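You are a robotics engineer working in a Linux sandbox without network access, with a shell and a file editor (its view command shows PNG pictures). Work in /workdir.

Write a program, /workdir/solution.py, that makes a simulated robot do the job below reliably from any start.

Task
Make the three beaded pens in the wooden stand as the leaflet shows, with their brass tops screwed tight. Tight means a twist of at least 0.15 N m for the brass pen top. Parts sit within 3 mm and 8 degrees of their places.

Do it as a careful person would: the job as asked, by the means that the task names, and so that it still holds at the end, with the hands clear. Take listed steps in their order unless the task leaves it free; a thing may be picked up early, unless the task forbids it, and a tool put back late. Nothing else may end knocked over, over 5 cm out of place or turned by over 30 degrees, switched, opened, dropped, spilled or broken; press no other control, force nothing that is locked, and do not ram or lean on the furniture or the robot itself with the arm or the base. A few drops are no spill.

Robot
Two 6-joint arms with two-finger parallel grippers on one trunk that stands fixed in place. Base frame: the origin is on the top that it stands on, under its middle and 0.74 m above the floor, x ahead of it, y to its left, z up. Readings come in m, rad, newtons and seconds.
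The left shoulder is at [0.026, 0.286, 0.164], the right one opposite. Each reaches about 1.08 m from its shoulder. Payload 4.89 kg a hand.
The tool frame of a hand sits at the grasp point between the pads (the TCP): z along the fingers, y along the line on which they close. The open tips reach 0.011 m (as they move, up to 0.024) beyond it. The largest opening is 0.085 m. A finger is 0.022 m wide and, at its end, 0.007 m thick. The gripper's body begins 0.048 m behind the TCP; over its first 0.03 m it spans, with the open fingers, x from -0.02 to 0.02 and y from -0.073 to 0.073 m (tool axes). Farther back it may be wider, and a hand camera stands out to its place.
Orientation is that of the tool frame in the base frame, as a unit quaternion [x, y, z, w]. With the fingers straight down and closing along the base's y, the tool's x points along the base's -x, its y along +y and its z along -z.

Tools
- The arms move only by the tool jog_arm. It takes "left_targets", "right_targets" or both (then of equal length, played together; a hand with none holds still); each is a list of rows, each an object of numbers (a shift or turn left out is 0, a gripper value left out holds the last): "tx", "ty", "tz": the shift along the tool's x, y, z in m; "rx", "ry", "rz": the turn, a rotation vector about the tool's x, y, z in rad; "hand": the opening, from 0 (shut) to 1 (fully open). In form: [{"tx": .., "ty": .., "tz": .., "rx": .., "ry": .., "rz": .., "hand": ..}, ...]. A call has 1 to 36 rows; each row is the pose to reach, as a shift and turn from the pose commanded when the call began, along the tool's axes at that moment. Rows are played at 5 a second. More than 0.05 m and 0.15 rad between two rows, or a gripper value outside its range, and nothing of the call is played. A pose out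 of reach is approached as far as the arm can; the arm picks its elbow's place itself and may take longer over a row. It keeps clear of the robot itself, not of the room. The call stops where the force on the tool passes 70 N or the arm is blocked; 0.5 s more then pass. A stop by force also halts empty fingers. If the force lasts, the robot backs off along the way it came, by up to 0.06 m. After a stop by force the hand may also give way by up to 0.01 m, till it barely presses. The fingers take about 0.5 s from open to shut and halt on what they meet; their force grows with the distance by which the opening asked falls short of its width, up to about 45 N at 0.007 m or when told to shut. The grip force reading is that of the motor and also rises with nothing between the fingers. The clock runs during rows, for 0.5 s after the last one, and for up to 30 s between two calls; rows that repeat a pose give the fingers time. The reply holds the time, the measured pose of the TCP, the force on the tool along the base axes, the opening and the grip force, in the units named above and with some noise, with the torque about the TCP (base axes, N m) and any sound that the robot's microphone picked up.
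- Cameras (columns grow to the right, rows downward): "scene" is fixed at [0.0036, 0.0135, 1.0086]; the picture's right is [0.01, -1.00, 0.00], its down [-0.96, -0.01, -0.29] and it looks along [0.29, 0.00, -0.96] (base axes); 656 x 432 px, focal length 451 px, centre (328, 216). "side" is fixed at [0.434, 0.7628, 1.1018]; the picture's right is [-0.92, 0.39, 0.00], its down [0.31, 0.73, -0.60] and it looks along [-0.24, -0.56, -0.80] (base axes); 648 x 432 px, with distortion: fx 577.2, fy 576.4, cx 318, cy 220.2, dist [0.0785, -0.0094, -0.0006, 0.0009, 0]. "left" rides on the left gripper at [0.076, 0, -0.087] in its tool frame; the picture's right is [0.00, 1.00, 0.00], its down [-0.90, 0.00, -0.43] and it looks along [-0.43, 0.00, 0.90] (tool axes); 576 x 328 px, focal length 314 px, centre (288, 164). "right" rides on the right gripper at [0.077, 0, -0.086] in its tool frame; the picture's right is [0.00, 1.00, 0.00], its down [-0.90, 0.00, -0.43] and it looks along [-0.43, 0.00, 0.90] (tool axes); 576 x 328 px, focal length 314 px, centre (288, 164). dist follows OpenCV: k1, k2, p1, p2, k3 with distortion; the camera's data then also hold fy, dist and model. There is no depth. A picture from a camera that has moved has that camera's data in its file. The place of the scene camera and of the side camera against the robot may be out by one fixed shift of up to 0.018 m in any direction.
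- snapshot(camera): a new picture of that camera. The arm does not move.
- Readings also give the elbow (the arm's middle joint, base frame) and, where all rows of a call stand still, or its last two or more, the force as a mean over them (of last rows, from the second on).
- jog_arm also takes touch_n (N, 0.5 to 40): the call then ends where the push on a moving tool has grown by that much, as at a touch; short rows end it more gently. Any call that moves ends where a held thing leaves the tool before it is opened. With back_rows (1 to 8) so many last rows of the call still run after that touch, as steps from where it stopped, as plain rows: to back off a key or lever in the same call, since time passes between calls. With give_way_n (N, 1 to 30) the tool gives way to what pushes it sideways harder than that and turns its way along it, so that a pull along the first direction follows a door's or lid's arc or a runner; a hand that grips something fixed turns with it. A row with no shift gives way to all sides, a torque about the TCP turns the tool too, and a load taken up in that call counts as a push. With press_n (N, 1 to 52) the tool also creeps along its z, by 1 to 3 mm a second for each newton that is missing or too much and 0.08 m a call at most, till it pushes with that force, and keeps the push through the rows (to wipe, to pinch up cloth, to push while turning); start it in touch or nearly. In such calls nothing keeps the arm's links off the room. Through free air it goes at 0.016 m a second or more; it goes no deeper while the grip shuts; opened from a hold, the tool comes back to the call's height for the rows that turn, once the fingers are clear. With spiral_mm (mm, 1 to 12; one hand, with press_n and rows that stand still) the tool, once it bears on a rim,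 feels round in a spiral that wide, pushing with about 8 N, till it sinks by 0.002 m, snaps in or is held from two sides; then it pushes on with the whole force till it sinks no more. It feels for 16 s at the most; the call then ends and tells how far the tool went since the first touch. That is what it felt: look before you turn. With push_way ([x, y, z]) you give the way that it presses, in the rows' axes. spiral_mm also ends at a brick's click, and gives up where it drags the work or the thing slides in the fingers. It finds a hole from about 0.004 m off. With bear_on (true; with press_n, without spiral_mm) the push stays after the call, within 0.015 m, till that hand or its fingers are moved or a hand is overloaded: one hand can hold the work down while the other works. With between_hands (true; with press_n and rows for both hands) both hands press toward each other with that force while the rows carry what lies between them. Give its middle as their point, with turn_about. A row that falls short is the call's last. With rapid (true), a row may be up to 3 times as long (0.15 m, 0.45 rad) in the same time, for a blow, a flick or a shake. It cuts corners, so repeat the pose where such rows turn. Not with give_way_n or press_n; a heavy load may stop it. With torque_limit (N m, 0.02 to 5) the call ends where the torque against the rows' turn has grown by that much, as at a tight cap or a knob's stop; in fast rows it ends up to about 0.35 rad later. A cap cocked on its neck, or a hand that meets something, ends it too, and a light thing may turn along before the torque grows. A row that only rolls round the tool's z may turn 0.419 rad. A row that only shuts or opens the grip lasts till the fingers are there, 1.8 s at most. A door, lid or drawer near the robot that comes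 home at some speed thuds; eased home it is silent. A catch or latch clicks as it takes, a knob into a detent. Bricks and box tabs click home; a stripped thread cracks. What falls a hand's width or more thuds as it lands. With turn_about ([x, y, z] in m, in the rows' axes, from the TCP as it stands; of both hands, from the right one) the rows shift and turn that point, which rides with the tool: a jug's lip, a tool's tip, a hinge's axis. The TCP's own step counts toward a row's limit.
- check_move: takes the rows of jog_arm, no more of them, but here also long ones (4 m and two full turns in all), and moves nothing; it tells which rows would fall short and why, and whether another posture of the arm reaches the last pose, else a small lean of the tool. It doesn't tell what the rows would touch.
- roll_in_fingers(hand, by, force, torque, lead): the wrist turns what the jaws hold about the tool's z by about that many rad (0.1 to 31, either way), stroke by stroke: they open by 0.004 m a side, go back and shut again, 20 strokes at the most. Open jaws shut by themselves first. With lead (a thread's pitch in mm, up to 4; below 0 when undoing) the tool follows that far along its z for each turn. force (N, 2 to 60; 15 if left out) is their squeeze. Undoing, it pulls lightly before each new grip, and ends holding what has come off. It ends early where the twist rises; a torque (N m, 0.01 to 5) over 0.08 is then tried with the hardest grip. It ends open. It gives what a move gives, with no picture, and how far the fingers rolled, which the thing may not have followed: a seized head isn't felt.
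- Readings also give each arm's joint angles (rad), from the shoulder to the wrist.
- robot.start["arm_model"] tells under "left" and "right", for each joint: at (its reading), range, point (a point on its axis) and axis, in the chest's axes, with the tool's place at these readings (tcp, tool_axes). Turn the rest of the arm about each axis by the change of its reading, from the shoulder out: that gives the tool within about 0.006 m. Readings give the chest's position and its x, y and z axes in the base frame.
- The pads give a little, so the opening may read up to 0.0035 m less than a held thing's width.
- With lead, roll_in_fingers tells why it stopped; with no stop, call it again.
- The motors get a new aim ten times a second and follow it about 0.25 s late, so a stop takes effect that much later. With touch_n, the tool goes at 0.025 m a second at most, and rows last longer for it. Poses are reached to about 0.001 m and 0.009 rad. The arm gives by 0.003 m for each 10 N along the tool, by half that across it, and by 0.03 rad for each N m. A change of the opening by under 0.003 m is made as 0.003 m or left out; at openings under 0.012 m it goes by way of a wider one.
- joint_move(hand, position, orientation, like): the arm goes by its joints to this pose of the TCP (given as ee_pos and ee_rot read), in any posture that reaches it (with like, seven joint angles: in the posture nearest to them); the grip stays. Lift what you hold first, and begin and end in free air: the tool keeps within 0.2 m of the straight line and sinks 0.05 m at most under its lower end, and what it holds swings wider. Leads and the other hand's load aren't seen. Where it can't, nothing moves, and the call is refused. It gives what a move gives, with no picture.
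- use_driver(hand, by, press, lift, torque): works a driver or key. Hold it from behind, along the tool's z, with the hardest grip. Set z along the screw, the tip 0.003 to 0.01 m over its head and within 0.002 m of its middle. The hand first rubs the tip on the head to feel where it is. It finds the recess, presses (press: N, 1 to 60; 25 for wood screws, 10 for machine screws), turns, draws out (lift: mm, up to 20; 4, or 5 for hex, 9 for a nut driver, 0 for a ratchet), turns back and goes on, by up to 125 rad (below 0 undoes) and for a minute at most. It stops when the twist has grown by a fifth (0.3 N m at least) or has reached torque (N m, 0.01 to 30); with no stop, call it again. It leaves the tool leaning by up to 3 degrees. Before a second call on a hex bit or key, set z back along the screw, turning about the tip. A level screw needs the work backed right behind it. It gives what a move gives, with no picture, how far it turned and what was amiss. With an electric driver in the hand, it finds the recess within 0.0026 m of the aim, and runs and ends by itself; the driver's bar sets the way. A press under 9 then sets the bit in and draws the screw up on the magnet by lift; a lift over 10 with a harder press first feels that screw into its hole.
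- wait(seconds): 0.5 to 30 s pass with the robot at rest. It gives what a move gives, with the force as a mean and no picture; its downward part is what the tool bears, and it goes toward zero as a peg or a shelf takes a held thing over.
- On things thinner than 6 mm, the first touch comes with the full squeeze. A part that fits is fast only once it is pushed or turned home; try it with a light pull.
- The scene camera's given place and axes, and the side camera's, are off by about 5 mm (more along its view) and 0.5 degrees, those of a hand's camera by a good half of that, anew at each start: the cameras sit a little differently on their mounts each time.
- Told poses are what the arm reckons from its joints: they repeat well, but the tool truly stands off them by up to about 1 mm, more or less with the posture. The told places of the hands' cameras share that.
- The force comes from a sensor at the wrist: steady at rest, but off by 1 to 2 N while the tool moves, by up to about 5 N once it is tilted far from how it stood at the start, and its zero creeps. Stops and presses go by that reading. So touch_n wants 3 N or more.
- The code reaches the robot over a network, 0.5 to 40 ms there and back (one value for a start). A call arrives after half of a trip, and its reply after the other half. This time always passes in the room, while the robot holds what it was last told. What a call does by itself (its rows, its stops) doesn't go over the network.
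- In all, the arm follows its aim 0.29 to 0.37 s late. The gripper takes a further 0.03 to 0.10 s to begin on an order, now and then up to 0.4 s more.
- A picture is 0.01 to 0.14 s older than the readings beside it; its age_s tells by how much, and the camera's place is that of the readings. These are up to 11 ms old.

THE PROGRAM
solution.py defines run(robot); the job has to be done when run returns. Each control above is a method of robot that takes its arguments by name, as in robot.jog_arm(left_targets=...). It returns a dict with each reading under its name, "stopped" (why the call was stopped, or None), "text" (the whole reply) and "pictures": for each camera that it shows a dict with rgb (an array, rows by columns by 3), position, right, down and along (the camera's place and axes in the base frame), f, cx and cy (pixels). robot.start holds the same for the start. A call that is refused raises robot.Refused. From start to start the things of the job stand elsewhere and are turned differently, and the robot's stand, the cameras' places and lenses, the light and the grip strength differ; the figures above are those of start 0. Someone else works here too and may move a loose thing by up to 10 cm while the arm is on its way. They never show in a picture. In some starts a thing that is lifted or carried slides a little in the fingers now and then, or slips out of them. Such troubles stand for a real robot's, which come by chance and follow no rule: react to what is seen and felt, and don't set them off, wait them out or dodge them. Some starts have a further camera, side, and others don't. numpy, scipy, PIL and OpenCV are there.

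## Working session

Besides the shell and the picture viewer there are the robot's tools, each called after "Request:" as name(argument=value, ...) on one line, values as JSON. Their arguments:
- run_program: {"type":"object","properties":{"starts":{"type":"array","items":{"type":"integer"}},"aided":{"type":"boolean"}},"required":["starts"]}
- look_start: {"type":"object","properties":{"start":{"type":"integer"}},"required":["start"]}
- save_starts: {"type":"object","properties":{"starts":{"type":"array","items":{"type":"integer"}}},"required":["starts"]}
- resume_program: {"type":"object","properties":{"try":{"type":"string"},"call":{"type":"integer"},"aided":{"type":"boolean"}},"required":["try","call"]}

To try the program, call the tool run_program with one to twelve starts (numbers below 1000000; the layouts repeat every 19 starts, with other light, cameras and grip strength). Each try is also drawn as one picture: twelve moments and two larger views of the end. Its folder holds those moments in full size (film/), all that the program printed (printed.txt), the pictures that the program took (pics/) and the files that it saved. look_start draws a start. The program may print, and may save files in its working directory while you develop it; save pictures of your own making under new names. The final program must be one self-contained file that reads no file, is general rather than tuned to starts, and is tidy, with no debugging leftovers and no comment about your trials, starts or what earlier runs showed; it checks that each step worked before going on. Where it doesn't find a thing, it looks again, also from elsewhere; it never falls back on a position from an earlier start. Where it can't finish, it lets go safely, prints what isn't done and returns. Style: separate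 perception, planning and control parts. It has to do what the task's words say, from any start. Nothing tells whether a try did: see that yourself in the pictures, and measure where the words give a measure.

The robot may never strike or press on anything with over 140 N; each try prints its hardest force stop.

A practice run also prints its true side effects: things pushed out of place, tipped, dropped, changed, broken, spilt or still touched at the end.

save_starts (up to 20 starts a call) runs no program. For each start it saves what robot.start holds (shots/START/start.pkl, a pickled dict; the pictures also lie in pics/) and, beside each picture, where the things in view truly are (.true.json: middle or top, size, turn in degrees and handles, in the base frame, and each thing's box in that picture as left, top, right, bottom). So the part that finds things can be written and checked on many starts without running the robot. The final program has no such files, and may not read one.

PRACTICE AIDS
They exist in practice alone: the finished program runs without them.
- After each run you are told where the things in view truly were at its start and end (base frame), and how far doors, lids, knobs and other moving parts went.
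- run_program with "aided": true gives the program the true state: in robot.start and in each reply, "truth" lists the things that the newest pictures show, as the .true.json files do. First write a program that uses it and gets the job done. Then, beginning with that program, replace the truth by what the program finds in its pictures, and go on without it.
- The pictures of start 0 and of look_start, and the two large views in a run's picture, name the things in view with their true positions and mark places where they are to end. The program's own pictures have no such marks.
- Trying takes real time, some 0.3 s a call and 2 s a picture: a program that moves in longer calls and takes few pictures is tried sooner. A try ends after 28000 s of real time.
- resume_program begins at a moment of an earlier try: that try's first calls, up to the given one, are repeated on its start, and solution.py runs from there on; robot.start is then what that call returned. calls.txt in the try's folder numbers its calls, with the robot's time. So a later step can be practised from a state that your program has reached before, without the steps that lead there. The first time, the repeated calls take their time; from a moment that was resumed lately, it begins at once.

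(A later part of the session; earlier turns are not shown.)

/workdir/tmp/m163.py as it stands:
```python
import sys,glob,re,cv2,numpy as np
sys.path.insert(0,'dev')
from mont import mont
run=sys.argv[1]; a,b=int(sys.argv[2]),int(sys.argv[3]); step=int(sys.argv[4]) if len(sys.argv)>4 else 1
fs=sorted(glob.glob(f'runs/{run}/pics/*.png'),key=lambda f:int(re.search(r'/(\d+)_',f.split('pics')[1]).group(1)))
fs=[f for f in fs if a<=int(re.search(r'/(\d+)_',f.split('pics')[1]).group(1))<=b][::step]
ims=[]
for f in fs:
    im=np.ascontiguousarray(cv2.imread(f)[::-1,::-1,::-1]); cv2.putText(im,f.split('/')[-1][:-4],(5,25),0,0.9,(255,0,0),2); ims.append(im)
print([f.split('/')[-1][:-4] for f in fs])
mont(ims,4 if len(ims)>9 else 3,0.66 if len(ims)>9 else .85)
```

View /workdir/tmp/a.png

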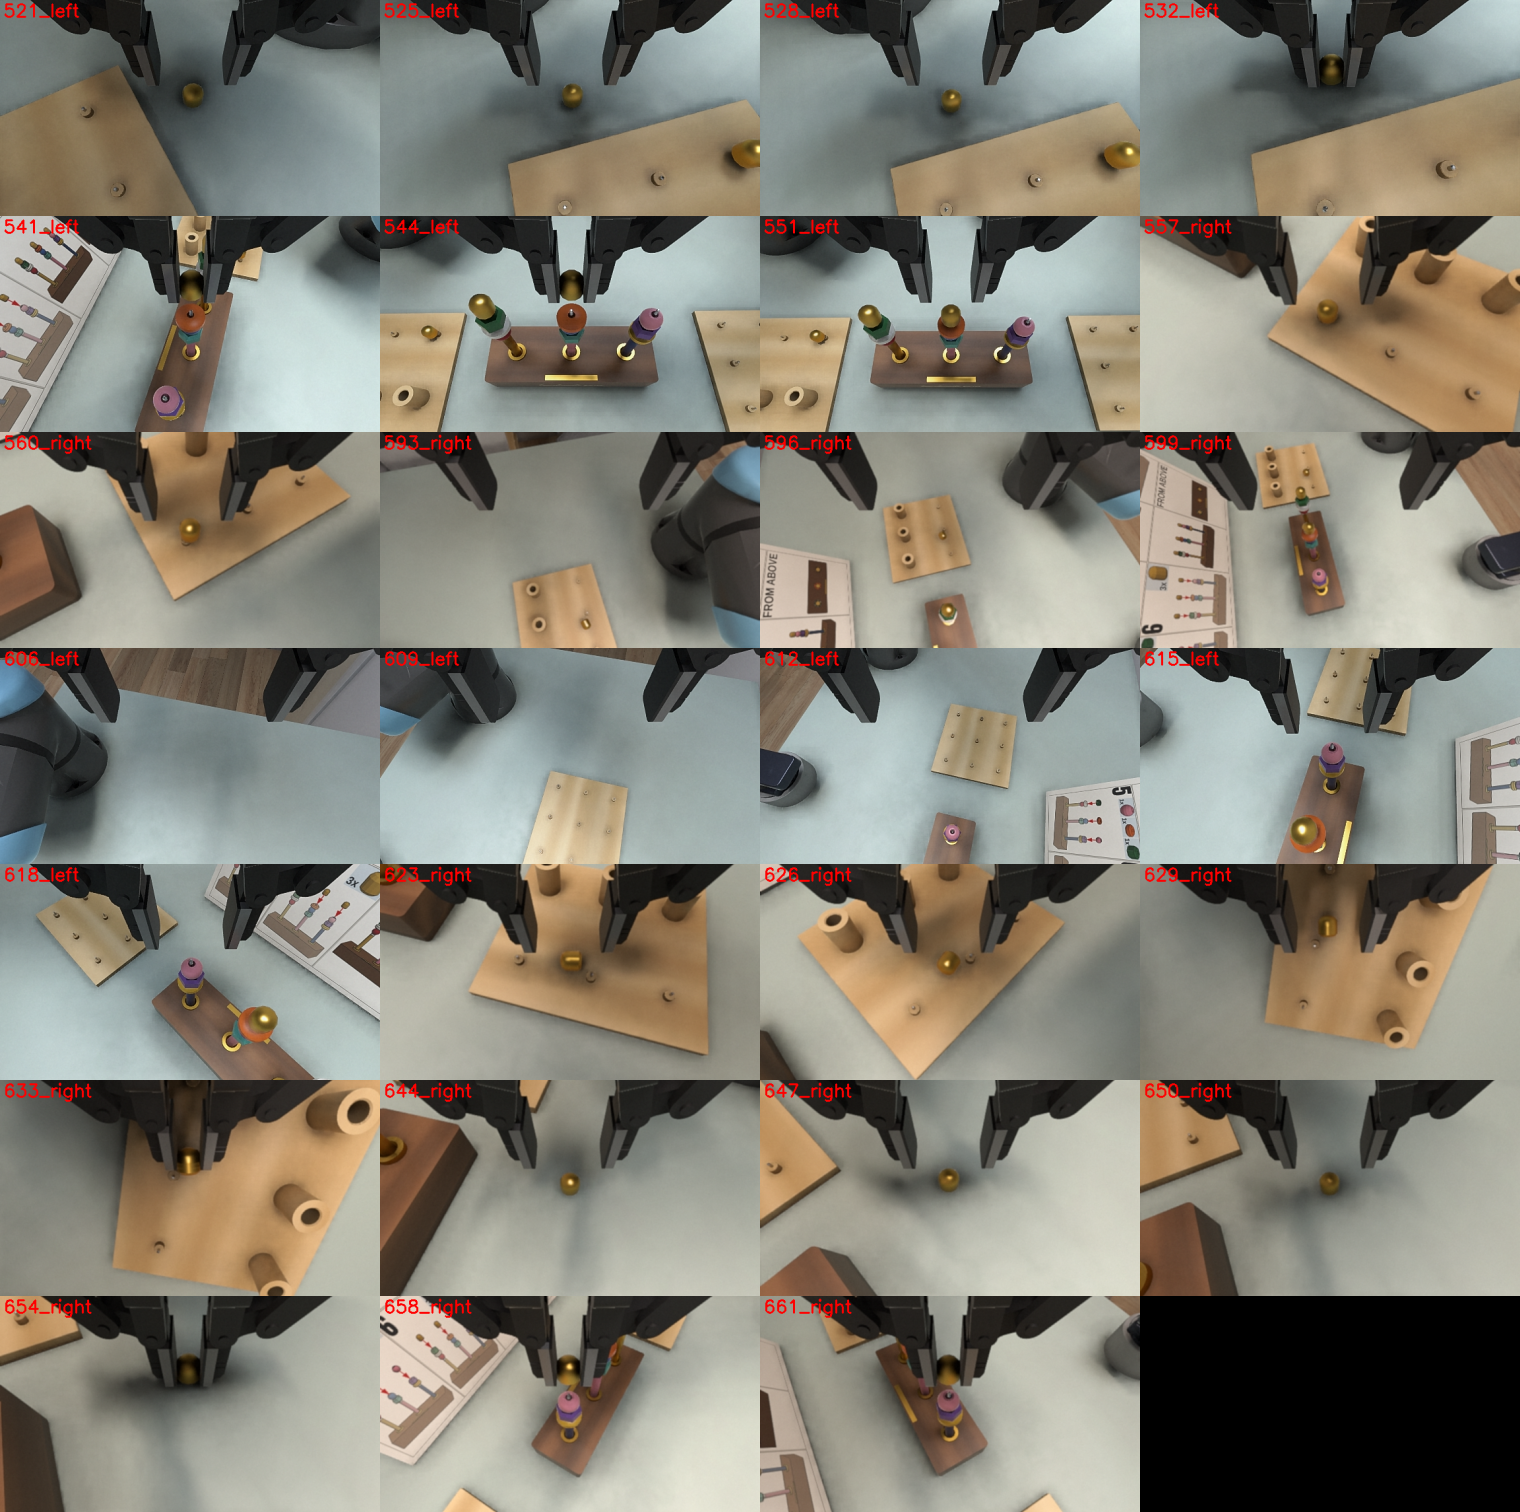

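```bash
cd /workdir; python tmp/m163.py 036_start163 661 812
```

```text
['661_right', '702_left', '706_left', '709_left', '712_left', '715_left', '718_left', '721_left', '724_left', '727_left', '730_left', '737_right', '740_right', '743_right', '746_right', '750_right', '753_right', '756_right', '759_right', '762_right', '765_right', '768_right', '771_right', '774_right', '777_right', '783_left', '786_left', '789_left', '792_left', '796_left', '799_left', '802_left', '805_left', '808_left']
```

View /workdir/tmp/a.png

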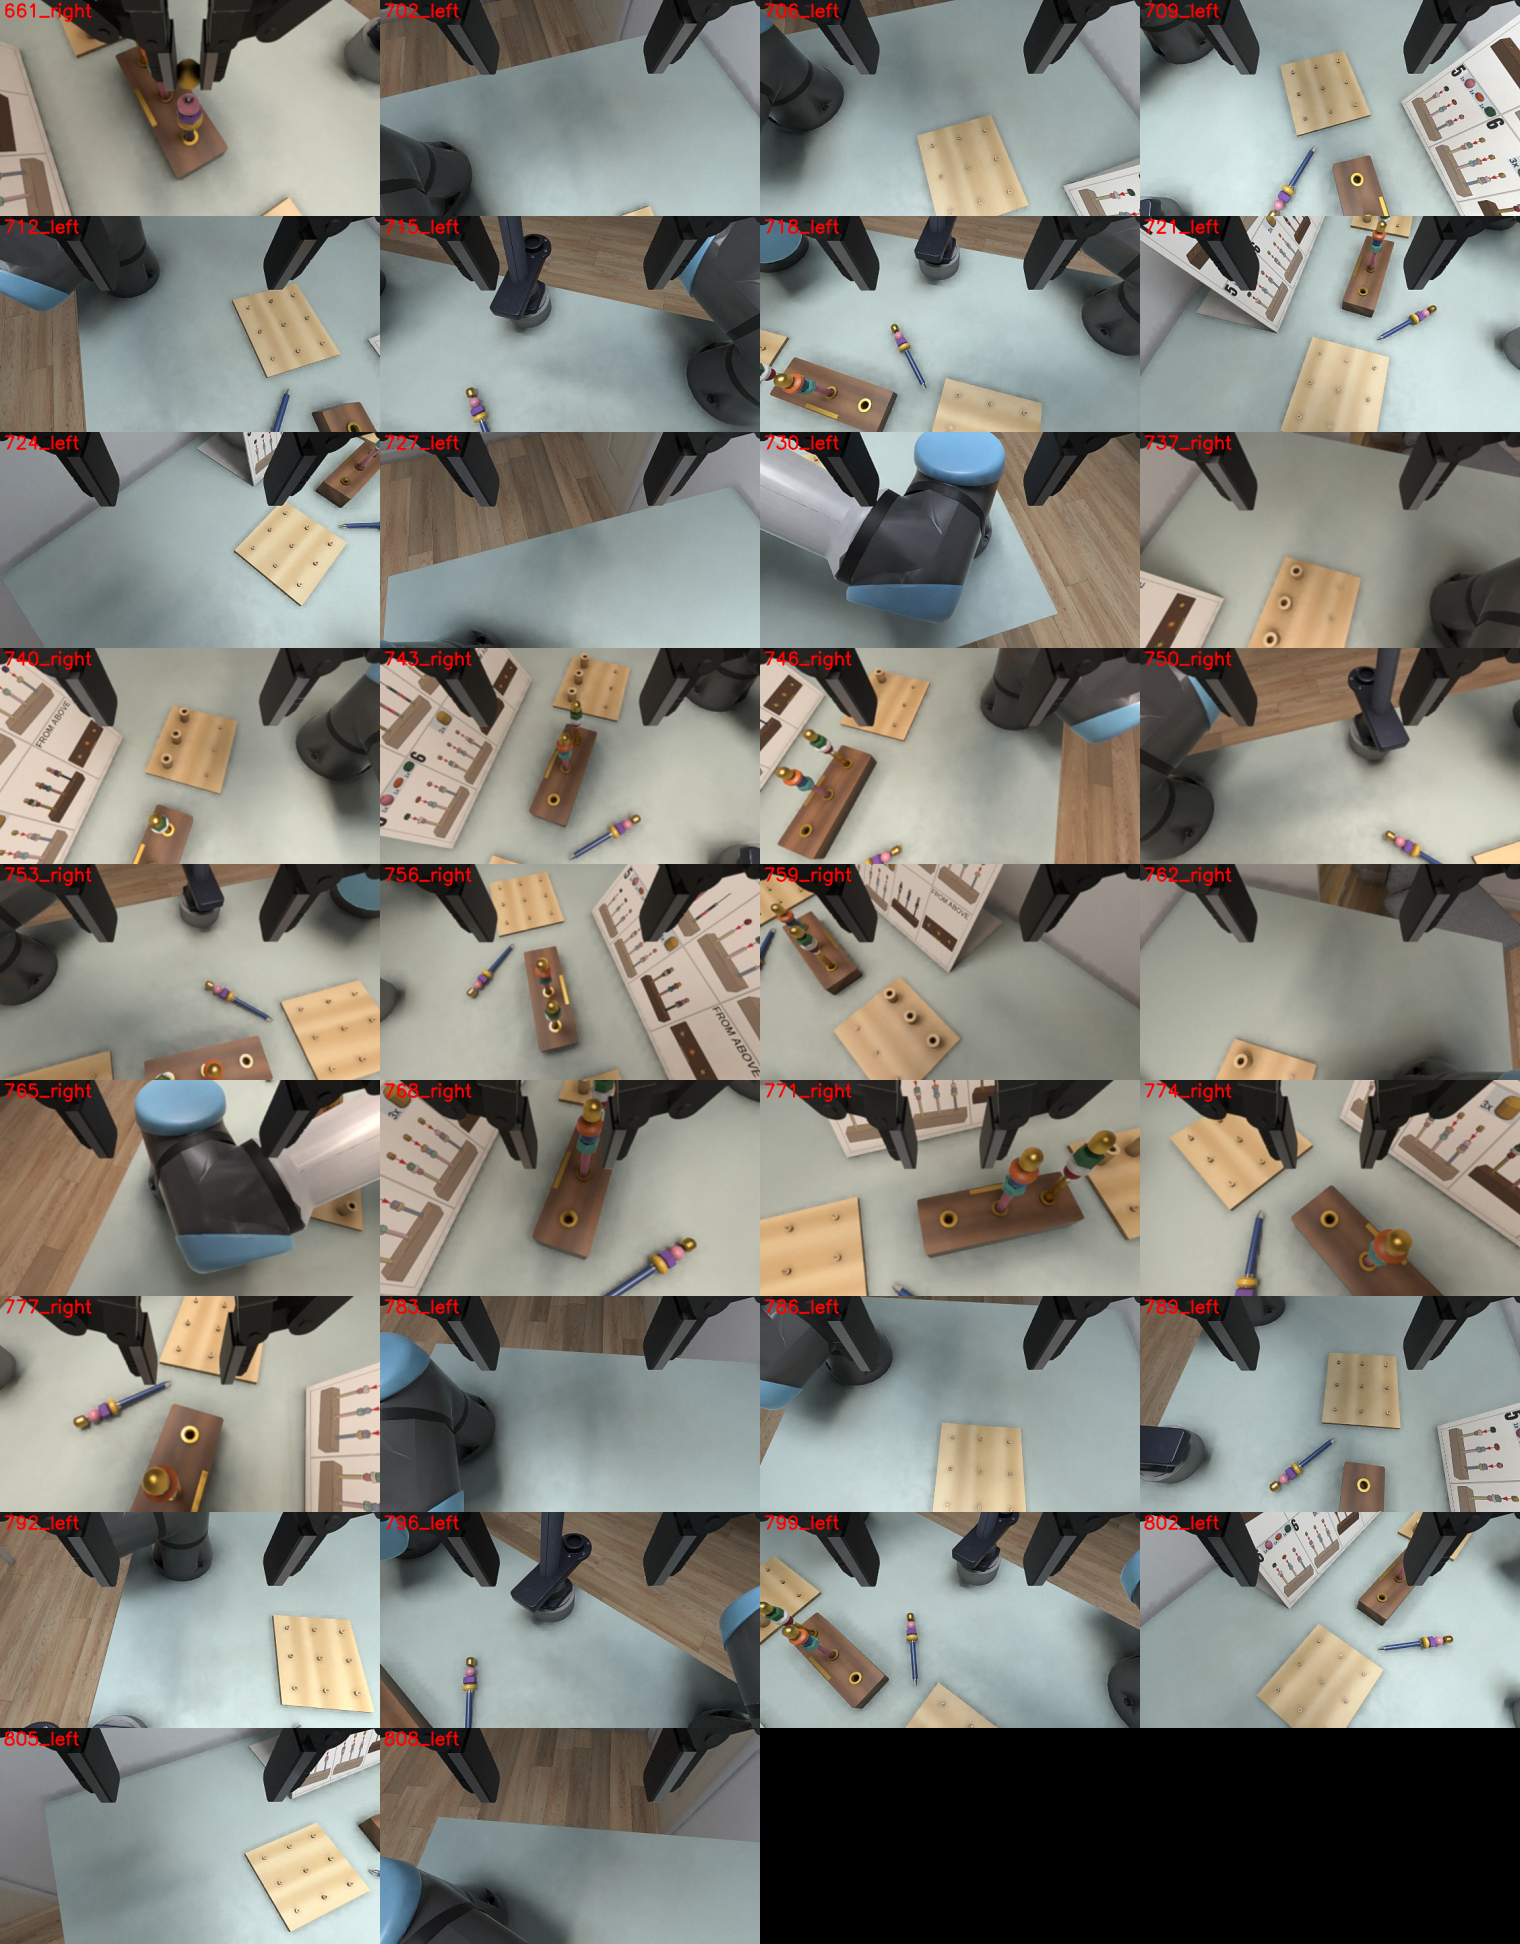

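```bash
cd /workdir; ls -la src; cat src/t_job.py
```

```text
total 156
drwxr-xr-x 2 agent agent  4096 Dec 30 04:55 .
drwxr-xr-x 9 agent agent  4096 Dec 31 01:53 ..
-rw-r--r-- 1 agent agent  2913 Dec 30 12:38 a_head.py
-rw-r--r-- 1 agent agent  3972 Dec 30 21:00 b_kit.py
-rw-r--r-- 1 agent agent 10509 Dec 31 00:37 c_view.py
-rw-r--r-- 1 agent agent  2725 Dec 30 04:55 d_lens.py
-rw-r--r-- 1 agent agent  9485 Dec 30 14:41 e_survey.py
-rw-r--r-- 1 agent agent 15365 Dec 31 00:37 f_close.py
-rw-r--r-- 1 agent agent  8688 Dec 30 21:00 g_scene.py
-rw-r--r-- 1 agent agent  7334 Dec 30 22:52 p_arm.py
-rw-r--r-- 1 agent agent  8490 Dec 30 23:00 q_path.py
-rw-r--r-- 1 agent agent 19904 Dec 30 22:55 q_plan.py
-rw-r--r-- 1 agent agent  6172 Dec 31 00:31 r_rig.py
-rw-r--r-- 1 agent agent  8821 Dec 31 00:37 s_crew.py
-rw-r--r-- 1 agent agent 22700 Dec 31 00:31 t_job.py
# =============================================================================
# Control: the steps of the job
# =============================================================================

SHUT = 0.0


class Picker:
    """Takes up pens, beads and tops, and sets down those that it cannot hold fit to be placed."""
    BOARD_DRAG, LEAST_DRAG, FIRM_PULL, PRESS_FORCE = 0.7, 2.5, 6.0, 45.0

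    def __init__(self, crew):
        self.crew, self.rig, self.scene = crew, crew.rig, crew.scene

    def hold_board(self, hand, press):
        """Press on a board with shut fingers at the tool pose press; whether that worked."""
        self.crew.park(other(hand))
        above = self.crew.try_going(hand, [press.moved(PRESS_RUN_UP * UP)], onward=-(PRESS_RUN_UP + 0.005) * UP)
        if above is None:
            return False
        self.rig.grip(hand, SHUT)
        stretches = [(PRESS_RUN_UP - 0.004, 0.005), (PRESS_RUN_UP + 0.008, 0.001)]
        went = self.rig.feel_along(hand, above, -UP, stretches)
        return abs(went - PRESS_RUN_UP) < 0.004 and self.rig.bear_down(hand, self.PRESS_FORCE)

    def approach(self, thing, stuck):
        """Bring a hand over a thing, ready to take it; returns the hand and its grasp.

        If the thing is stuck on its board, the other hand holds that down.
        """
        ways = reaches(self.rig.arms, self.scene, thing, self.rig.poses(), stuck)
        for _ in range(24):
            if not ways:
                break
            hand, place, grasp = way = ways[0]
            if not stuck:
                self.crew.park(other(hand), place)
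            if stuck and not self.hold_board(other(hand), place):
                ways = [reach for reach in ways if reach.park is not place]
            elif self.crew.try_going(hand, [grasp.pose.moved(grasp.back)], LOOK_OPENING, [thing], -1.04 * grasp.back):
                return hand, grasp
            else:
                ways = [reach for reach in ways if not reach.resembles(way)]
            self.crew.back_off(other(hand))
        raise NoWay(f"no hand can take the {thing.kind.name}")

    def surround(self, hand, grasp, thing, shift):
        """From above a thing, bring the open fingers round it; it has shifted since the grasp was planned."""
        thing.pose = thing.pose.moved(shift)
        start, far = grasp.pose.moved(shift + 0.85 * grasp.back), 0.85 * length(grasp.back)
        self.rig.play(hand, [start, start], grasp.opening)
        if self.rig.feel_along(hand, start, -unit(grasp.back), [(far - 0.018, 0.005), (far, 0.003)]) < far - 0.002:
            raise Trouble(f"the fingers met something on their way to the {thing.kind.name}")

    def close_on(self, hand, thing):
        self.rig.grip(hand, SHUT)
        if not self.rig.feels(hand, thing.kind):
            raise Trouble(f"the fingers missed the {thing.kind.name}")

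    def weigh(self, hand, low):
        """The weight on a hand just above the tool pose low; the sensor's zero depends on the last move."""
        self.rig.slide(hand, low.moved(0.009 * UP), 0.003)
        return -self.rig.resting_force(hand)[2]

    def take(self, thing):
        """Pick up a thing that has been inspected; returns the hand that holds it, or None if it is stuck."""
        hand, grasp = self.approach(thing, stuck=False)
        shift = shift_of(self.crew.look(hand), thing)
        if shift is None:
            raise Trouble(f"the {thing.kind.name} is no longer where it was")
        self.surround(hand, grasp, thing, shift)
        low, pegged = self.rig.pose(hand), self.scene.on_peg(thing.pose.p)
        if pegged:
            tare = self.weigh(hand, low)
            self.rig.slide(hand, low, 0.003)
        self.close_on(hand, thing)
        self.rig.held[hand] = as_gripped(self.crew.look(hand), thing)
        if pegged and self.weigh(hand, low) - tare > self.BOARD_DRAG:
            self.rig.slide(hand, low.moved(0.002 * UP), 0.003)
            self.rig.let_go(hand, grasp.opening)
        self.rig.slide(hand, low.moved(grasp.back), 0.012)
        if not self.rig.held[hand]:
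            return None
        self.scene.forget(lambda loose: loose is thing)
        return hand

    def hangs_free(self, hand, idle):
        """Whether the fingers hold a part on which nothing drags; idle is the force on the empty hand."""
        return length(idle - self.rig.resting_force(hand)) < self.LEAST_DRAG and self.rig.opening(hand) > 0.004

    def tug(self, hand, low, idle):
        """Pull a gripped part up from the tool pose low, and on while the fingers hold it firmly; whether it came."""
        self.rig.play(hand, [low.moved(0.0095 * UP)] * 3)
        for _ in range(6):
            pose = self.rig.pose(hand)
            if (idle - self.rig.force(hand))[2] < self.FIRM_PULL or pose.p[2] > low.p[2] + 0.012:
                break
            self.rig.play(hand, [pose.moved(0.003 * UP)] * 2)
        if not self.hangs_free(hand, idle):
            return False
        pose = self.rig.pose(hand)
        self.rig.feel_along(hand, pose, pose.R[:, 1], [(0.004, 0.001)], 4.0)
        return self.hangs_free(hand, idle)

    def pull_off(self, hand, grasp, thing):
        """Work the part between the fingers off its pin, gripping it anew when they slide; whether it came."""
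        low, idle = self.rig.pose(hand), self.rig.resting_force(hand)
        for _ in range(14):
            self.close_on(hand, thing)
            if self.tug(hand, low, idle):
                return True
            self.rig.grip(hand, grasp.opening, rows=4)
            if not self.rig.bear_down(other(hand), self.PRESS_FORCE):
                break
            rise = self.rig.pose(hand).p[2] - low.p[2]
            if self.rig.feel_along(hand, low.moved(rise * UP), -UP, [(rise, 0.003)]) < rise - 0.003:
                break
        return False

    def free(self, thing):
        """Get a stuck part off its peg, and set it down on the table."""
        hand, grasp = self.approach(thing, stuck=True)
        self.surround(hand, grasp, thing, np.zeros(3))
        low = self.rig.pose(hand)
        if self.pull_off(hand, grasp, thing):
            self.rig.held[hand] = Load(thing.kind, Pose(low.to_local(thing.pose.p) * [1, 0, 1], low.R.T))
        self.rig.slide(hand, low.moved(grasp.back), 0.005)
        self.crew.back_off(other(hand))
        if not self.rig.held[hand]:
            raise Trouble(f"the {thing.kind.name} does not come off its peg")
        self.scene.forget(lambda loose: loose is thing)
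        self.set_down(hand)

    def set_down(self, hand):
        """Put what a hand holds on the open table, so that it is easy to take again."""
        held = self.rig.held[hand]
        opening = held.kind.shape.width + 0.012

        def plan(room):
            spots = free_spots(self.scene, self.rig.pose(hand).p * [1, 0.7, 0])[:120:4]
            choices = (set_down_poses(room, held, spot, foresight) for foresight in (True, False) for spot in spots)
            return next(filter(None, choices), None)

        goals = [pose.moved(0.03 * UP) for pose in self.crew.make_room(hand, plan, opening)]
        above = self.crew.go(hand, goals, onward=-0.032 * UP)
        self.rig.feel_along(hand, above, -UP, [(0.024, 0.005), (0.032, 0.001)], 4.0)
        pose = self.rig.pose(hand).carry(held.pose)
        self.rig.let_go(hand, opening)
        self.rig.slide(hand, above.moved(0.015 * UP), 0.01)
        self.scene.loose.insert(0, Thing(held.kind, pose))

    def fetch(self, kind):
        """Get a part into a hand, fit to be placed; returns that hand."""
        stuck = False
        for _ in range(6):
            thing = self.crew.find(kind)
            if stuck or self.scene.seems_stuck(thing):
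                with contextlib.suppress(NoWay):
                    stuck = False
                    self.free(thing)
                    continue
            hand = self.take(thing)
            if hand is None:
                stuck = True
            elif thing.upright or kind.shape is BARREL and points_away(thing.pose, self.rig.pose(hand).R):
                return hand
            else:
                self.set_down(hand)
        raise Trouble(f"the {kind.name} could not be taken up fit to be placed")


class Fitter:
    """Puts pens into the stand, and beads and tops onto their rods."""

    def __init__(self, crew, picker):
        self.crew, self.rig, self.scene, self.picker = crew, crew.rig, crew.scene, picker

    def aim(self, hand, index, mouth, seat):
        """Bring a held part over a socket or rod, looking at both from two sides.

        mouth and seat are the heights of the part's middle where it begins to go in and where it
        ends. Returns the two views and the yaw at which the hand can go down.
        """
        held = self.rig.held[hand]
        hover = mouth + (0.045 if held.kind.shape is BARREL else 0.022)

        def plan(room):
            return placing_yaws(room, held, self.scene.above(index, seat), hover - seat, self.rig.pose(hand))

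        yaws = self.crew.make_room(hand, plan, held.kind.shape.width + 0.008, [index])
        goals = [aligned(held, self.scene.above(index, hover), UP, yaw) for yaw in yaws]
        views = [self.crew.look_at(hand, self.scene.above(index, mouth - held.kind.shape.half), goals[:1])]
        goal = self.crew.go(hand, goals, onward=(seat - hover - 0.003) * UP)
        views.append(self.crew.look(hand))
        fit = study_held(views[-1].without(self.scene.brasswork()), held)
        if fit.support < 0.3:
            raise Trouble(f"the {held.kind.name} does not sit in the fingers as it should")
        held.pose = fit.pose
        for view in views:
            view.hide(held.body(view.hand))
        self.scene.confirm_stand(views)
        return views, yaws[[pose is goal for pose in goals].index(True)]

    def lower(self, hand, mouth, axis, yaw, depth, enough):
        """Lower a held part along axis from where its middle is at mouth, by depth at most; returns by how much.

        Where it meets something before it has gone in by enough, it is lifted and tried a little aside.
        """
        held, run_up = self.rig.held[hand], 0.004
        stretches = [(run_up + min(0.004, depth), 0.0012), (run_up + depth - 0.004, 0.005),
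                     (run_up + depth + 0.0015, 0.0012)]
        for aside in ((0, 0), (1, 0), (-1, 0), (0, 1), (0, -1), (2, 0), (-2, 0)):
            self.rig.slide(hand, aligned(held, mouth + 0.011 * axis, axis, yaw))
            R = self.rig.pose(hand).R
            start = Pose(mouth + run_up * axis + R @ (np.array([*aside, 0]) * 0.0012 - held.pose.p), R)
            self.rig.slide(hand, start)
            went = self.rig.feel_along(hand, start, -axis, stretches, 4.0) - run_up
            if went > enough:
                return went
            self.rig.slide(hand, start)
        raise Trouble(f"the {held.kind.name} would not go in")

    def withdraw(self, hand, index, axis, rise):
        """Let go of a part that has been fitted, and lift the hand off it."""
        self.scene.stacks[index].append(self.rig.held[hand].kind)
        self.rig.let_go(hand, self.rig.opening(hand) + 0.009)
        self.rig.slide(hand, self.rig.pose(hand).moved(rise * axis), 0.015)

    def fit_pen(self, hand, index):
        mouth = SOCKETS[index, 2] - PEN_POINT
        _, yaw = self.aim(hand, index, mouth, SEATED_PEN_HEIGHT)
        depth = mouth - SEATED_PEN_HEIGHT
        self.lower(hand, self.scene.above(index, mouth), UP, yaw, depth, depth - 0.012)
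        self.withdraw(hand, index, UP, 0.085)

    def fit_on_rod(self, hand, index):
        shape, stack = self.rig.held[hand].kind.shape, self.scene.stacks[index]
        depth = TOP_RESTS_BY if shape is TOP else PEN_END - stack_height(stack[1:])
        views, yaw = self.aim(hand, index, ROD_END_HEIGHT + shape.half, ROD_END_HEIGHT + shape.half - depth)
        rod = study_rod(views, self.scene.socket(index), stack)
        if rod is None:
            raise Trouble(f"the {stack[0].name} is not in the stand as it should be")
        axis = rod.R[:, 2]
        went = self.lower(hand, rod.to_base((PEN_END + shape.half) * UP), axis, yaw, depth, min(depth / 2, 0.008))
        self.withdraw(hand, index, axis, went + 0.04)

    def add(self, index):
        """Put the next part of a pen in its place, and see that it is there."""
        stack = self.scene.stacks[index]
        kind, count = RECIPE[index][len(stack)], len(stack)
        hand = next((hand for hand in HANDS if self.rig.held[hand]), None)
        if hand and self.rig.held[hand].kind != kind:
            self.picker.set_down(hand)
            hand = None
        hand = hand or self.picker.fetch(kind)
        (self.fit_pen if kind.shape is BARREL else self.fit_on_rod)(hand, index)
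        if not last_in_place([self.crew.look(hand)], self.scene.socket(index), stack):
            self.crew.recount(index)
        if len(stack) <= count:
            raise Trouble(f"the {kind.name} did not stay in its place")
        self.scene.forget(lambda thing: thing.kind not in self.scene.wanted())


class Tightener:
    """Screws the tops home with one hand while the other keeps the pen from spinning."""
    SNUG_TWIST, SURE_TWIST, FULL_TWIST = 0.08, 0.18, 0.21

    def __init__(self, crew):
        self.crew, self.rig, self.scene = crew, crew.rig, crew.scene

    def hold_barrel(self, index):
        """Grip a pen below its beads; returns the teamwork chosen."""
        kind = RECIPE[index][0]
        for teamwork in teamworks(self.rig.arms, self.scene, index)[:24]:
            hand, hold = teamwork.holder, teamwork.hold
            back = -HOLD_RUN_UP * hold.R[:, 2]
            self.crew.park(other(hand))
            if self.crew.try_going(hand, [hold.moved(back)], HOLD_OPENING, onward=-back):
                break
        else:
            raise Trouble(f"the hands cannot both reach the {kind.name}")
        aside = barrel_aside(self.crew.look(hand), kind, self.scene.above(index, HOLD_HEIGHT))
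        if aside is None:
            raise Trouble(f"the {kind.name} is no longer where it was")
        start, far = hold.moved(0.8 * back + aside), 0.8 * HOLD_RUN_UP
        self.rig.slide(hand, start)
        if self.rig.feel_along(hand, start, hold.R[:, 2], [(far, 0.004)], 8.0) < far - 0.003:
            raise Trouble(f"the fingers met something on their way to the {kind.name}")
        self.rig.grip(hand, SHUT)
        if not self.rig.feels(hand, kind):
            raise Trouble(f"the fingers missed the {kind.name}")
        return teamwork

    def locate_top(self, index, hand):
        """The pose of the top on a pen, with z along the pen."""
        for views in self.crew.stack_views(index, hand):
            if top := study_top(views[-3:], self.scene.socket(index), RECIPE[index]):
                return top
        raise Trouble(f"the top of the {RECIPE[index][0].name} was not seen")

    def straddle(self, hand, top, yaws):
        """Bring the open fingers down on both sides of a top, at the first of the yaws that can be reached."""
        axis = top.R[:, 2]
        goals = [screw_pose(top.p + 0.04 * axis, axis, yaw) for yaw in yaws]
        start = self.crew.go(hand, goals, SCREW_OPENING, onward=-0.045 * axis).moved(-0.01 * axis)
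        self.rig.slide(hand, start)
        if self.rig.feel_along(hand, start, -axis, [(0.03, 0.004)]) < 0.028:
            raise Trouble("the fingers met something on their way to a brass top")
        return start.moved(-0.03 * axis)

    def grip_top(self, hand):
        self.rig.grip(hand, SHUT)
        if not self.rig.feels(hand, BRASS_TOP):
            raise Trouble("the fingers missed a brass top")

    def spin(self, hand, angle):
        """Turn a gripped top quickly, following its thread down; whether it turned lightly all the way."""
        sink = 0.0002 + THREAD_PITCH * angle / (2 * np.pi)
        rows = [{"tz": sink, "rz": float(mark)} for mark in np.linspace(0, angle, int(angle / 0.36) + 2)]
        return not self.rig.jog(hand, rows, torque_limit=self.SNUG_TWIST)

    def wring(self, hand, angle, idle):
        """Turn a gripped top in small steps till it is tight; returns the twist that it bore at rest.

        idle is the wrist's torque with the fingers open.
        """
        twists = [0.0]
        for _ in range(int(angle / 0.06)):
            self.rig.jog(hand, [{"rz": 0.06}] * 3)
            twists.append(float((idle - self.rig.torque(hand)) @ self.rig.pose(hand).R[:, 2]))
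            if twists[-1] > self.FULL_TWIST and twists[-2] > self.SURE_TWIST:
                break
        return max(map(np.mean, zip(twists, twists[1:])))

    def screw(self, hand, start, span):
        """Turn the top between the fingers, in strokes of span from the tool pose start, till it is tight."""
        turned, snug, twists = 0.0, False, []
        while turned < 2.5 * np.pi * (TOP_SEATS_BY - TOP_RESTS_BY) / THREAD_PITCH:
            idle, roll = self.rig.torque(hand), self.rig.roll(hand)
            self.grip_top(hand)
            twist = self.wring(hand, min(span, 0.8), idle) if snug else 0.0
            snug = twist > self.SNUG_TWIST if snug else not self.spin(hand, span)
            angle = abs(self.rig.roll(hand) - roll)
            self.rig.grip(hand, SCREW_OPENING)
            twists.append(twist)
            if twist > self.SURE_TWIST or sum(twist > TIGHT_TWIST for twist in twists) >= 3:
                return
            turned += angle
            start = start.moved(THREAD_PITCH * angle / (2 * np.pi) * start.R[:, 2] * (not twist))
            self.rig.jog(hand, [{"rz": float(mark)} for mark in np.linspace(0, -angle, int(angle / 0.4) + 2)[1:]])
            self.rig.play(hand, [start] * 3)
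        raise Trouble("a brass top does not get tight")

    def tighten(self, index):
        holder, _, (high, low) = self.hold_barrel(index)
        turner = other(holder)
        top = self.locate_top(index, turner)
        start = self.straddle(turner, top, np.arange(high, low + 0.9, -0.26))
        span = (bearing(-start.R[:, 0]) - low) % (2 * np.pi)
        self.screw(turner, start, min(span, high - low))
        self.crew.back_off(turner)
        self.crew.go(turner, parks(self.rig.arms[turner].side))
        self.crew.back_off(holder)

    def straighten(self, index):
        """See that a finished pen stands straight in its socket."""
        for _ in range(4):
            hand = self.crew.looker_for(self.scene.above(index, ROD_END_HEIGHT))
            top = self.locate_top(index, hand)
            lean = top.p - self.scene.above(index, top.p[2])
            if length(lean) < 0.002:
                return
            held = Thing(BRASS_TOP, screw_pose(top.p, UP, 0.0).inverse().carry(upright_at(top.p)))
            room = self.crew.room(hand, SCREW_OPENING, [index])
            start = self.straddle(hand, top, placing_yaws(room, held, top.p, 0.04, self.rig.pose(hand)))
            self.grip_top(hand)
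            self.rig.slide(hand, Pose(start.p - lean, leaning(UP, top.R[:, 2]) @ start.R), 0.002)
            self.crew.back_off(hand)
        raise Trouble(f"the {RECIPE[index][0].name} does not stay upright")

    def confirm(self, index):
        """See that a finished pen has kept its beads."""
        sights = self.crew.stack_views(index)
        if not any(beads_in_place(views[-3:], self.scene.socket(index), RECIPE[index]) for views in sights):
            raise Trouble(f"a bead is missing from the {RECIPE[index][0].name}")


class Job:
    """The steps of the leaflet in their order, each tried again after a fresh look where it fails."""
    TRIES = 8

    def __init__(self, robot):
        self.crew = Crew(robot)
        self.picker = Picker(self.crew)
        self.fitter, self.tightener = Fitter(self.crew, self.picker), Tightener(self.crew)
        self.done = [set() for _ in RECIPE]

    def steps_left(self):
        """What is still to do, as (words, socket, action)."""
        placings = [(f"place the {parts[layer].name} of socket {index + 1}", index, self.fitter.add)
                    for layer in range(len(RECIPE[0])) for index, parts in enumerate(RECIPE)
                    if len(self.crew.scene.stacks[index]) <= layer]
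        finishes = {"tighten the top of": self.tightener.tighten, "straighten": self.tightener.straighten,
                    "check the beads of": self.tightener.confirm}
        return placings + [(f"{verb} the {parts[0].name}", index, action) for verb, action in finishes.items()
                           for index, parts in enumerate(RECIPE) if action not in self.done[index]]

    def regroup(self, index, failures):
        """Back off, and look at the table and at the pen in work anew."""
        rig, scene = self.crew.rig, self.crew.scene
        for hand in sorted(HANDS, key=lambda hand: -rig.pose(hand).p[2]):
            self.crew.back_off(hand)
        for hand in HANDS:
            if rig.held[hand] and failures % (4 if rig.held[hand].kind.shape is BARREL else 2) == 0:
                self.picker.set_down(hand)
        wanted = scene.wanted()
        self.crew.survey(wide=failures > 1)
        if scene.stacks[index] or failures > 1:
            self.crew.recount(index)
        if len(scene.wanted()) > len(wanted):
            self.done[index].clear()
            self.crew.survey(wide=failures > 1)

    def work(self):
        failures, setback = collections.Counter(), False
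        self.crew.rise()
        while steps := self.steps_left():
            words, index, action = steps[0]
            try:
                if not self.crew.scene.boards:
                    self.crew.survey(wide=failures[words] > 1)
                elif setback:
                    self.regroup(index, failures[words])
                else:
                    action(index)
                    self.done[index].add(action)
                setback = False
            except Trouble:
                failures[words] += 1
                setback = True
                if failures[words] >= self.TRIES:
                    raise

    def finish(self):
        """Put down what is still held, and take the hands away."""
        for hand in sorted(HANDS, key=lambda hand: -self.crew.rig.pose(hand).p[2]):
            self.crew.back_off(hand)
        for hand in HANDS:
            if self.crew.rig.held[hand]:
                self.picker.set_down(hand)
        for hand in HANDS:
            self.crew.park(hand)


def run(robot):
    job = Job(robot)
    for part in (job.work, job.finish):
        try:
            part()
        except Trouble as trouble:
            print(f"Gave up: {trouble}.")
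    if steps := job.steps_left():
        print("Not done:", "; ".join(words for words, *_ in steps) + ".")
```

```bash
cd /workdir; python tmp/m163.py 036_start163 812 900
```

```text
['814_right', '817_right', '820_right', '823_right', '826_right', '829_right', '832_right', '835_right', '838_right', '842_right', '845_right', '850_left', '854_left', '858_left', '861_left', '867_left', '871_left', '874_left', '879_right', '883_right', '890_left', '893_left', '896_left']
```

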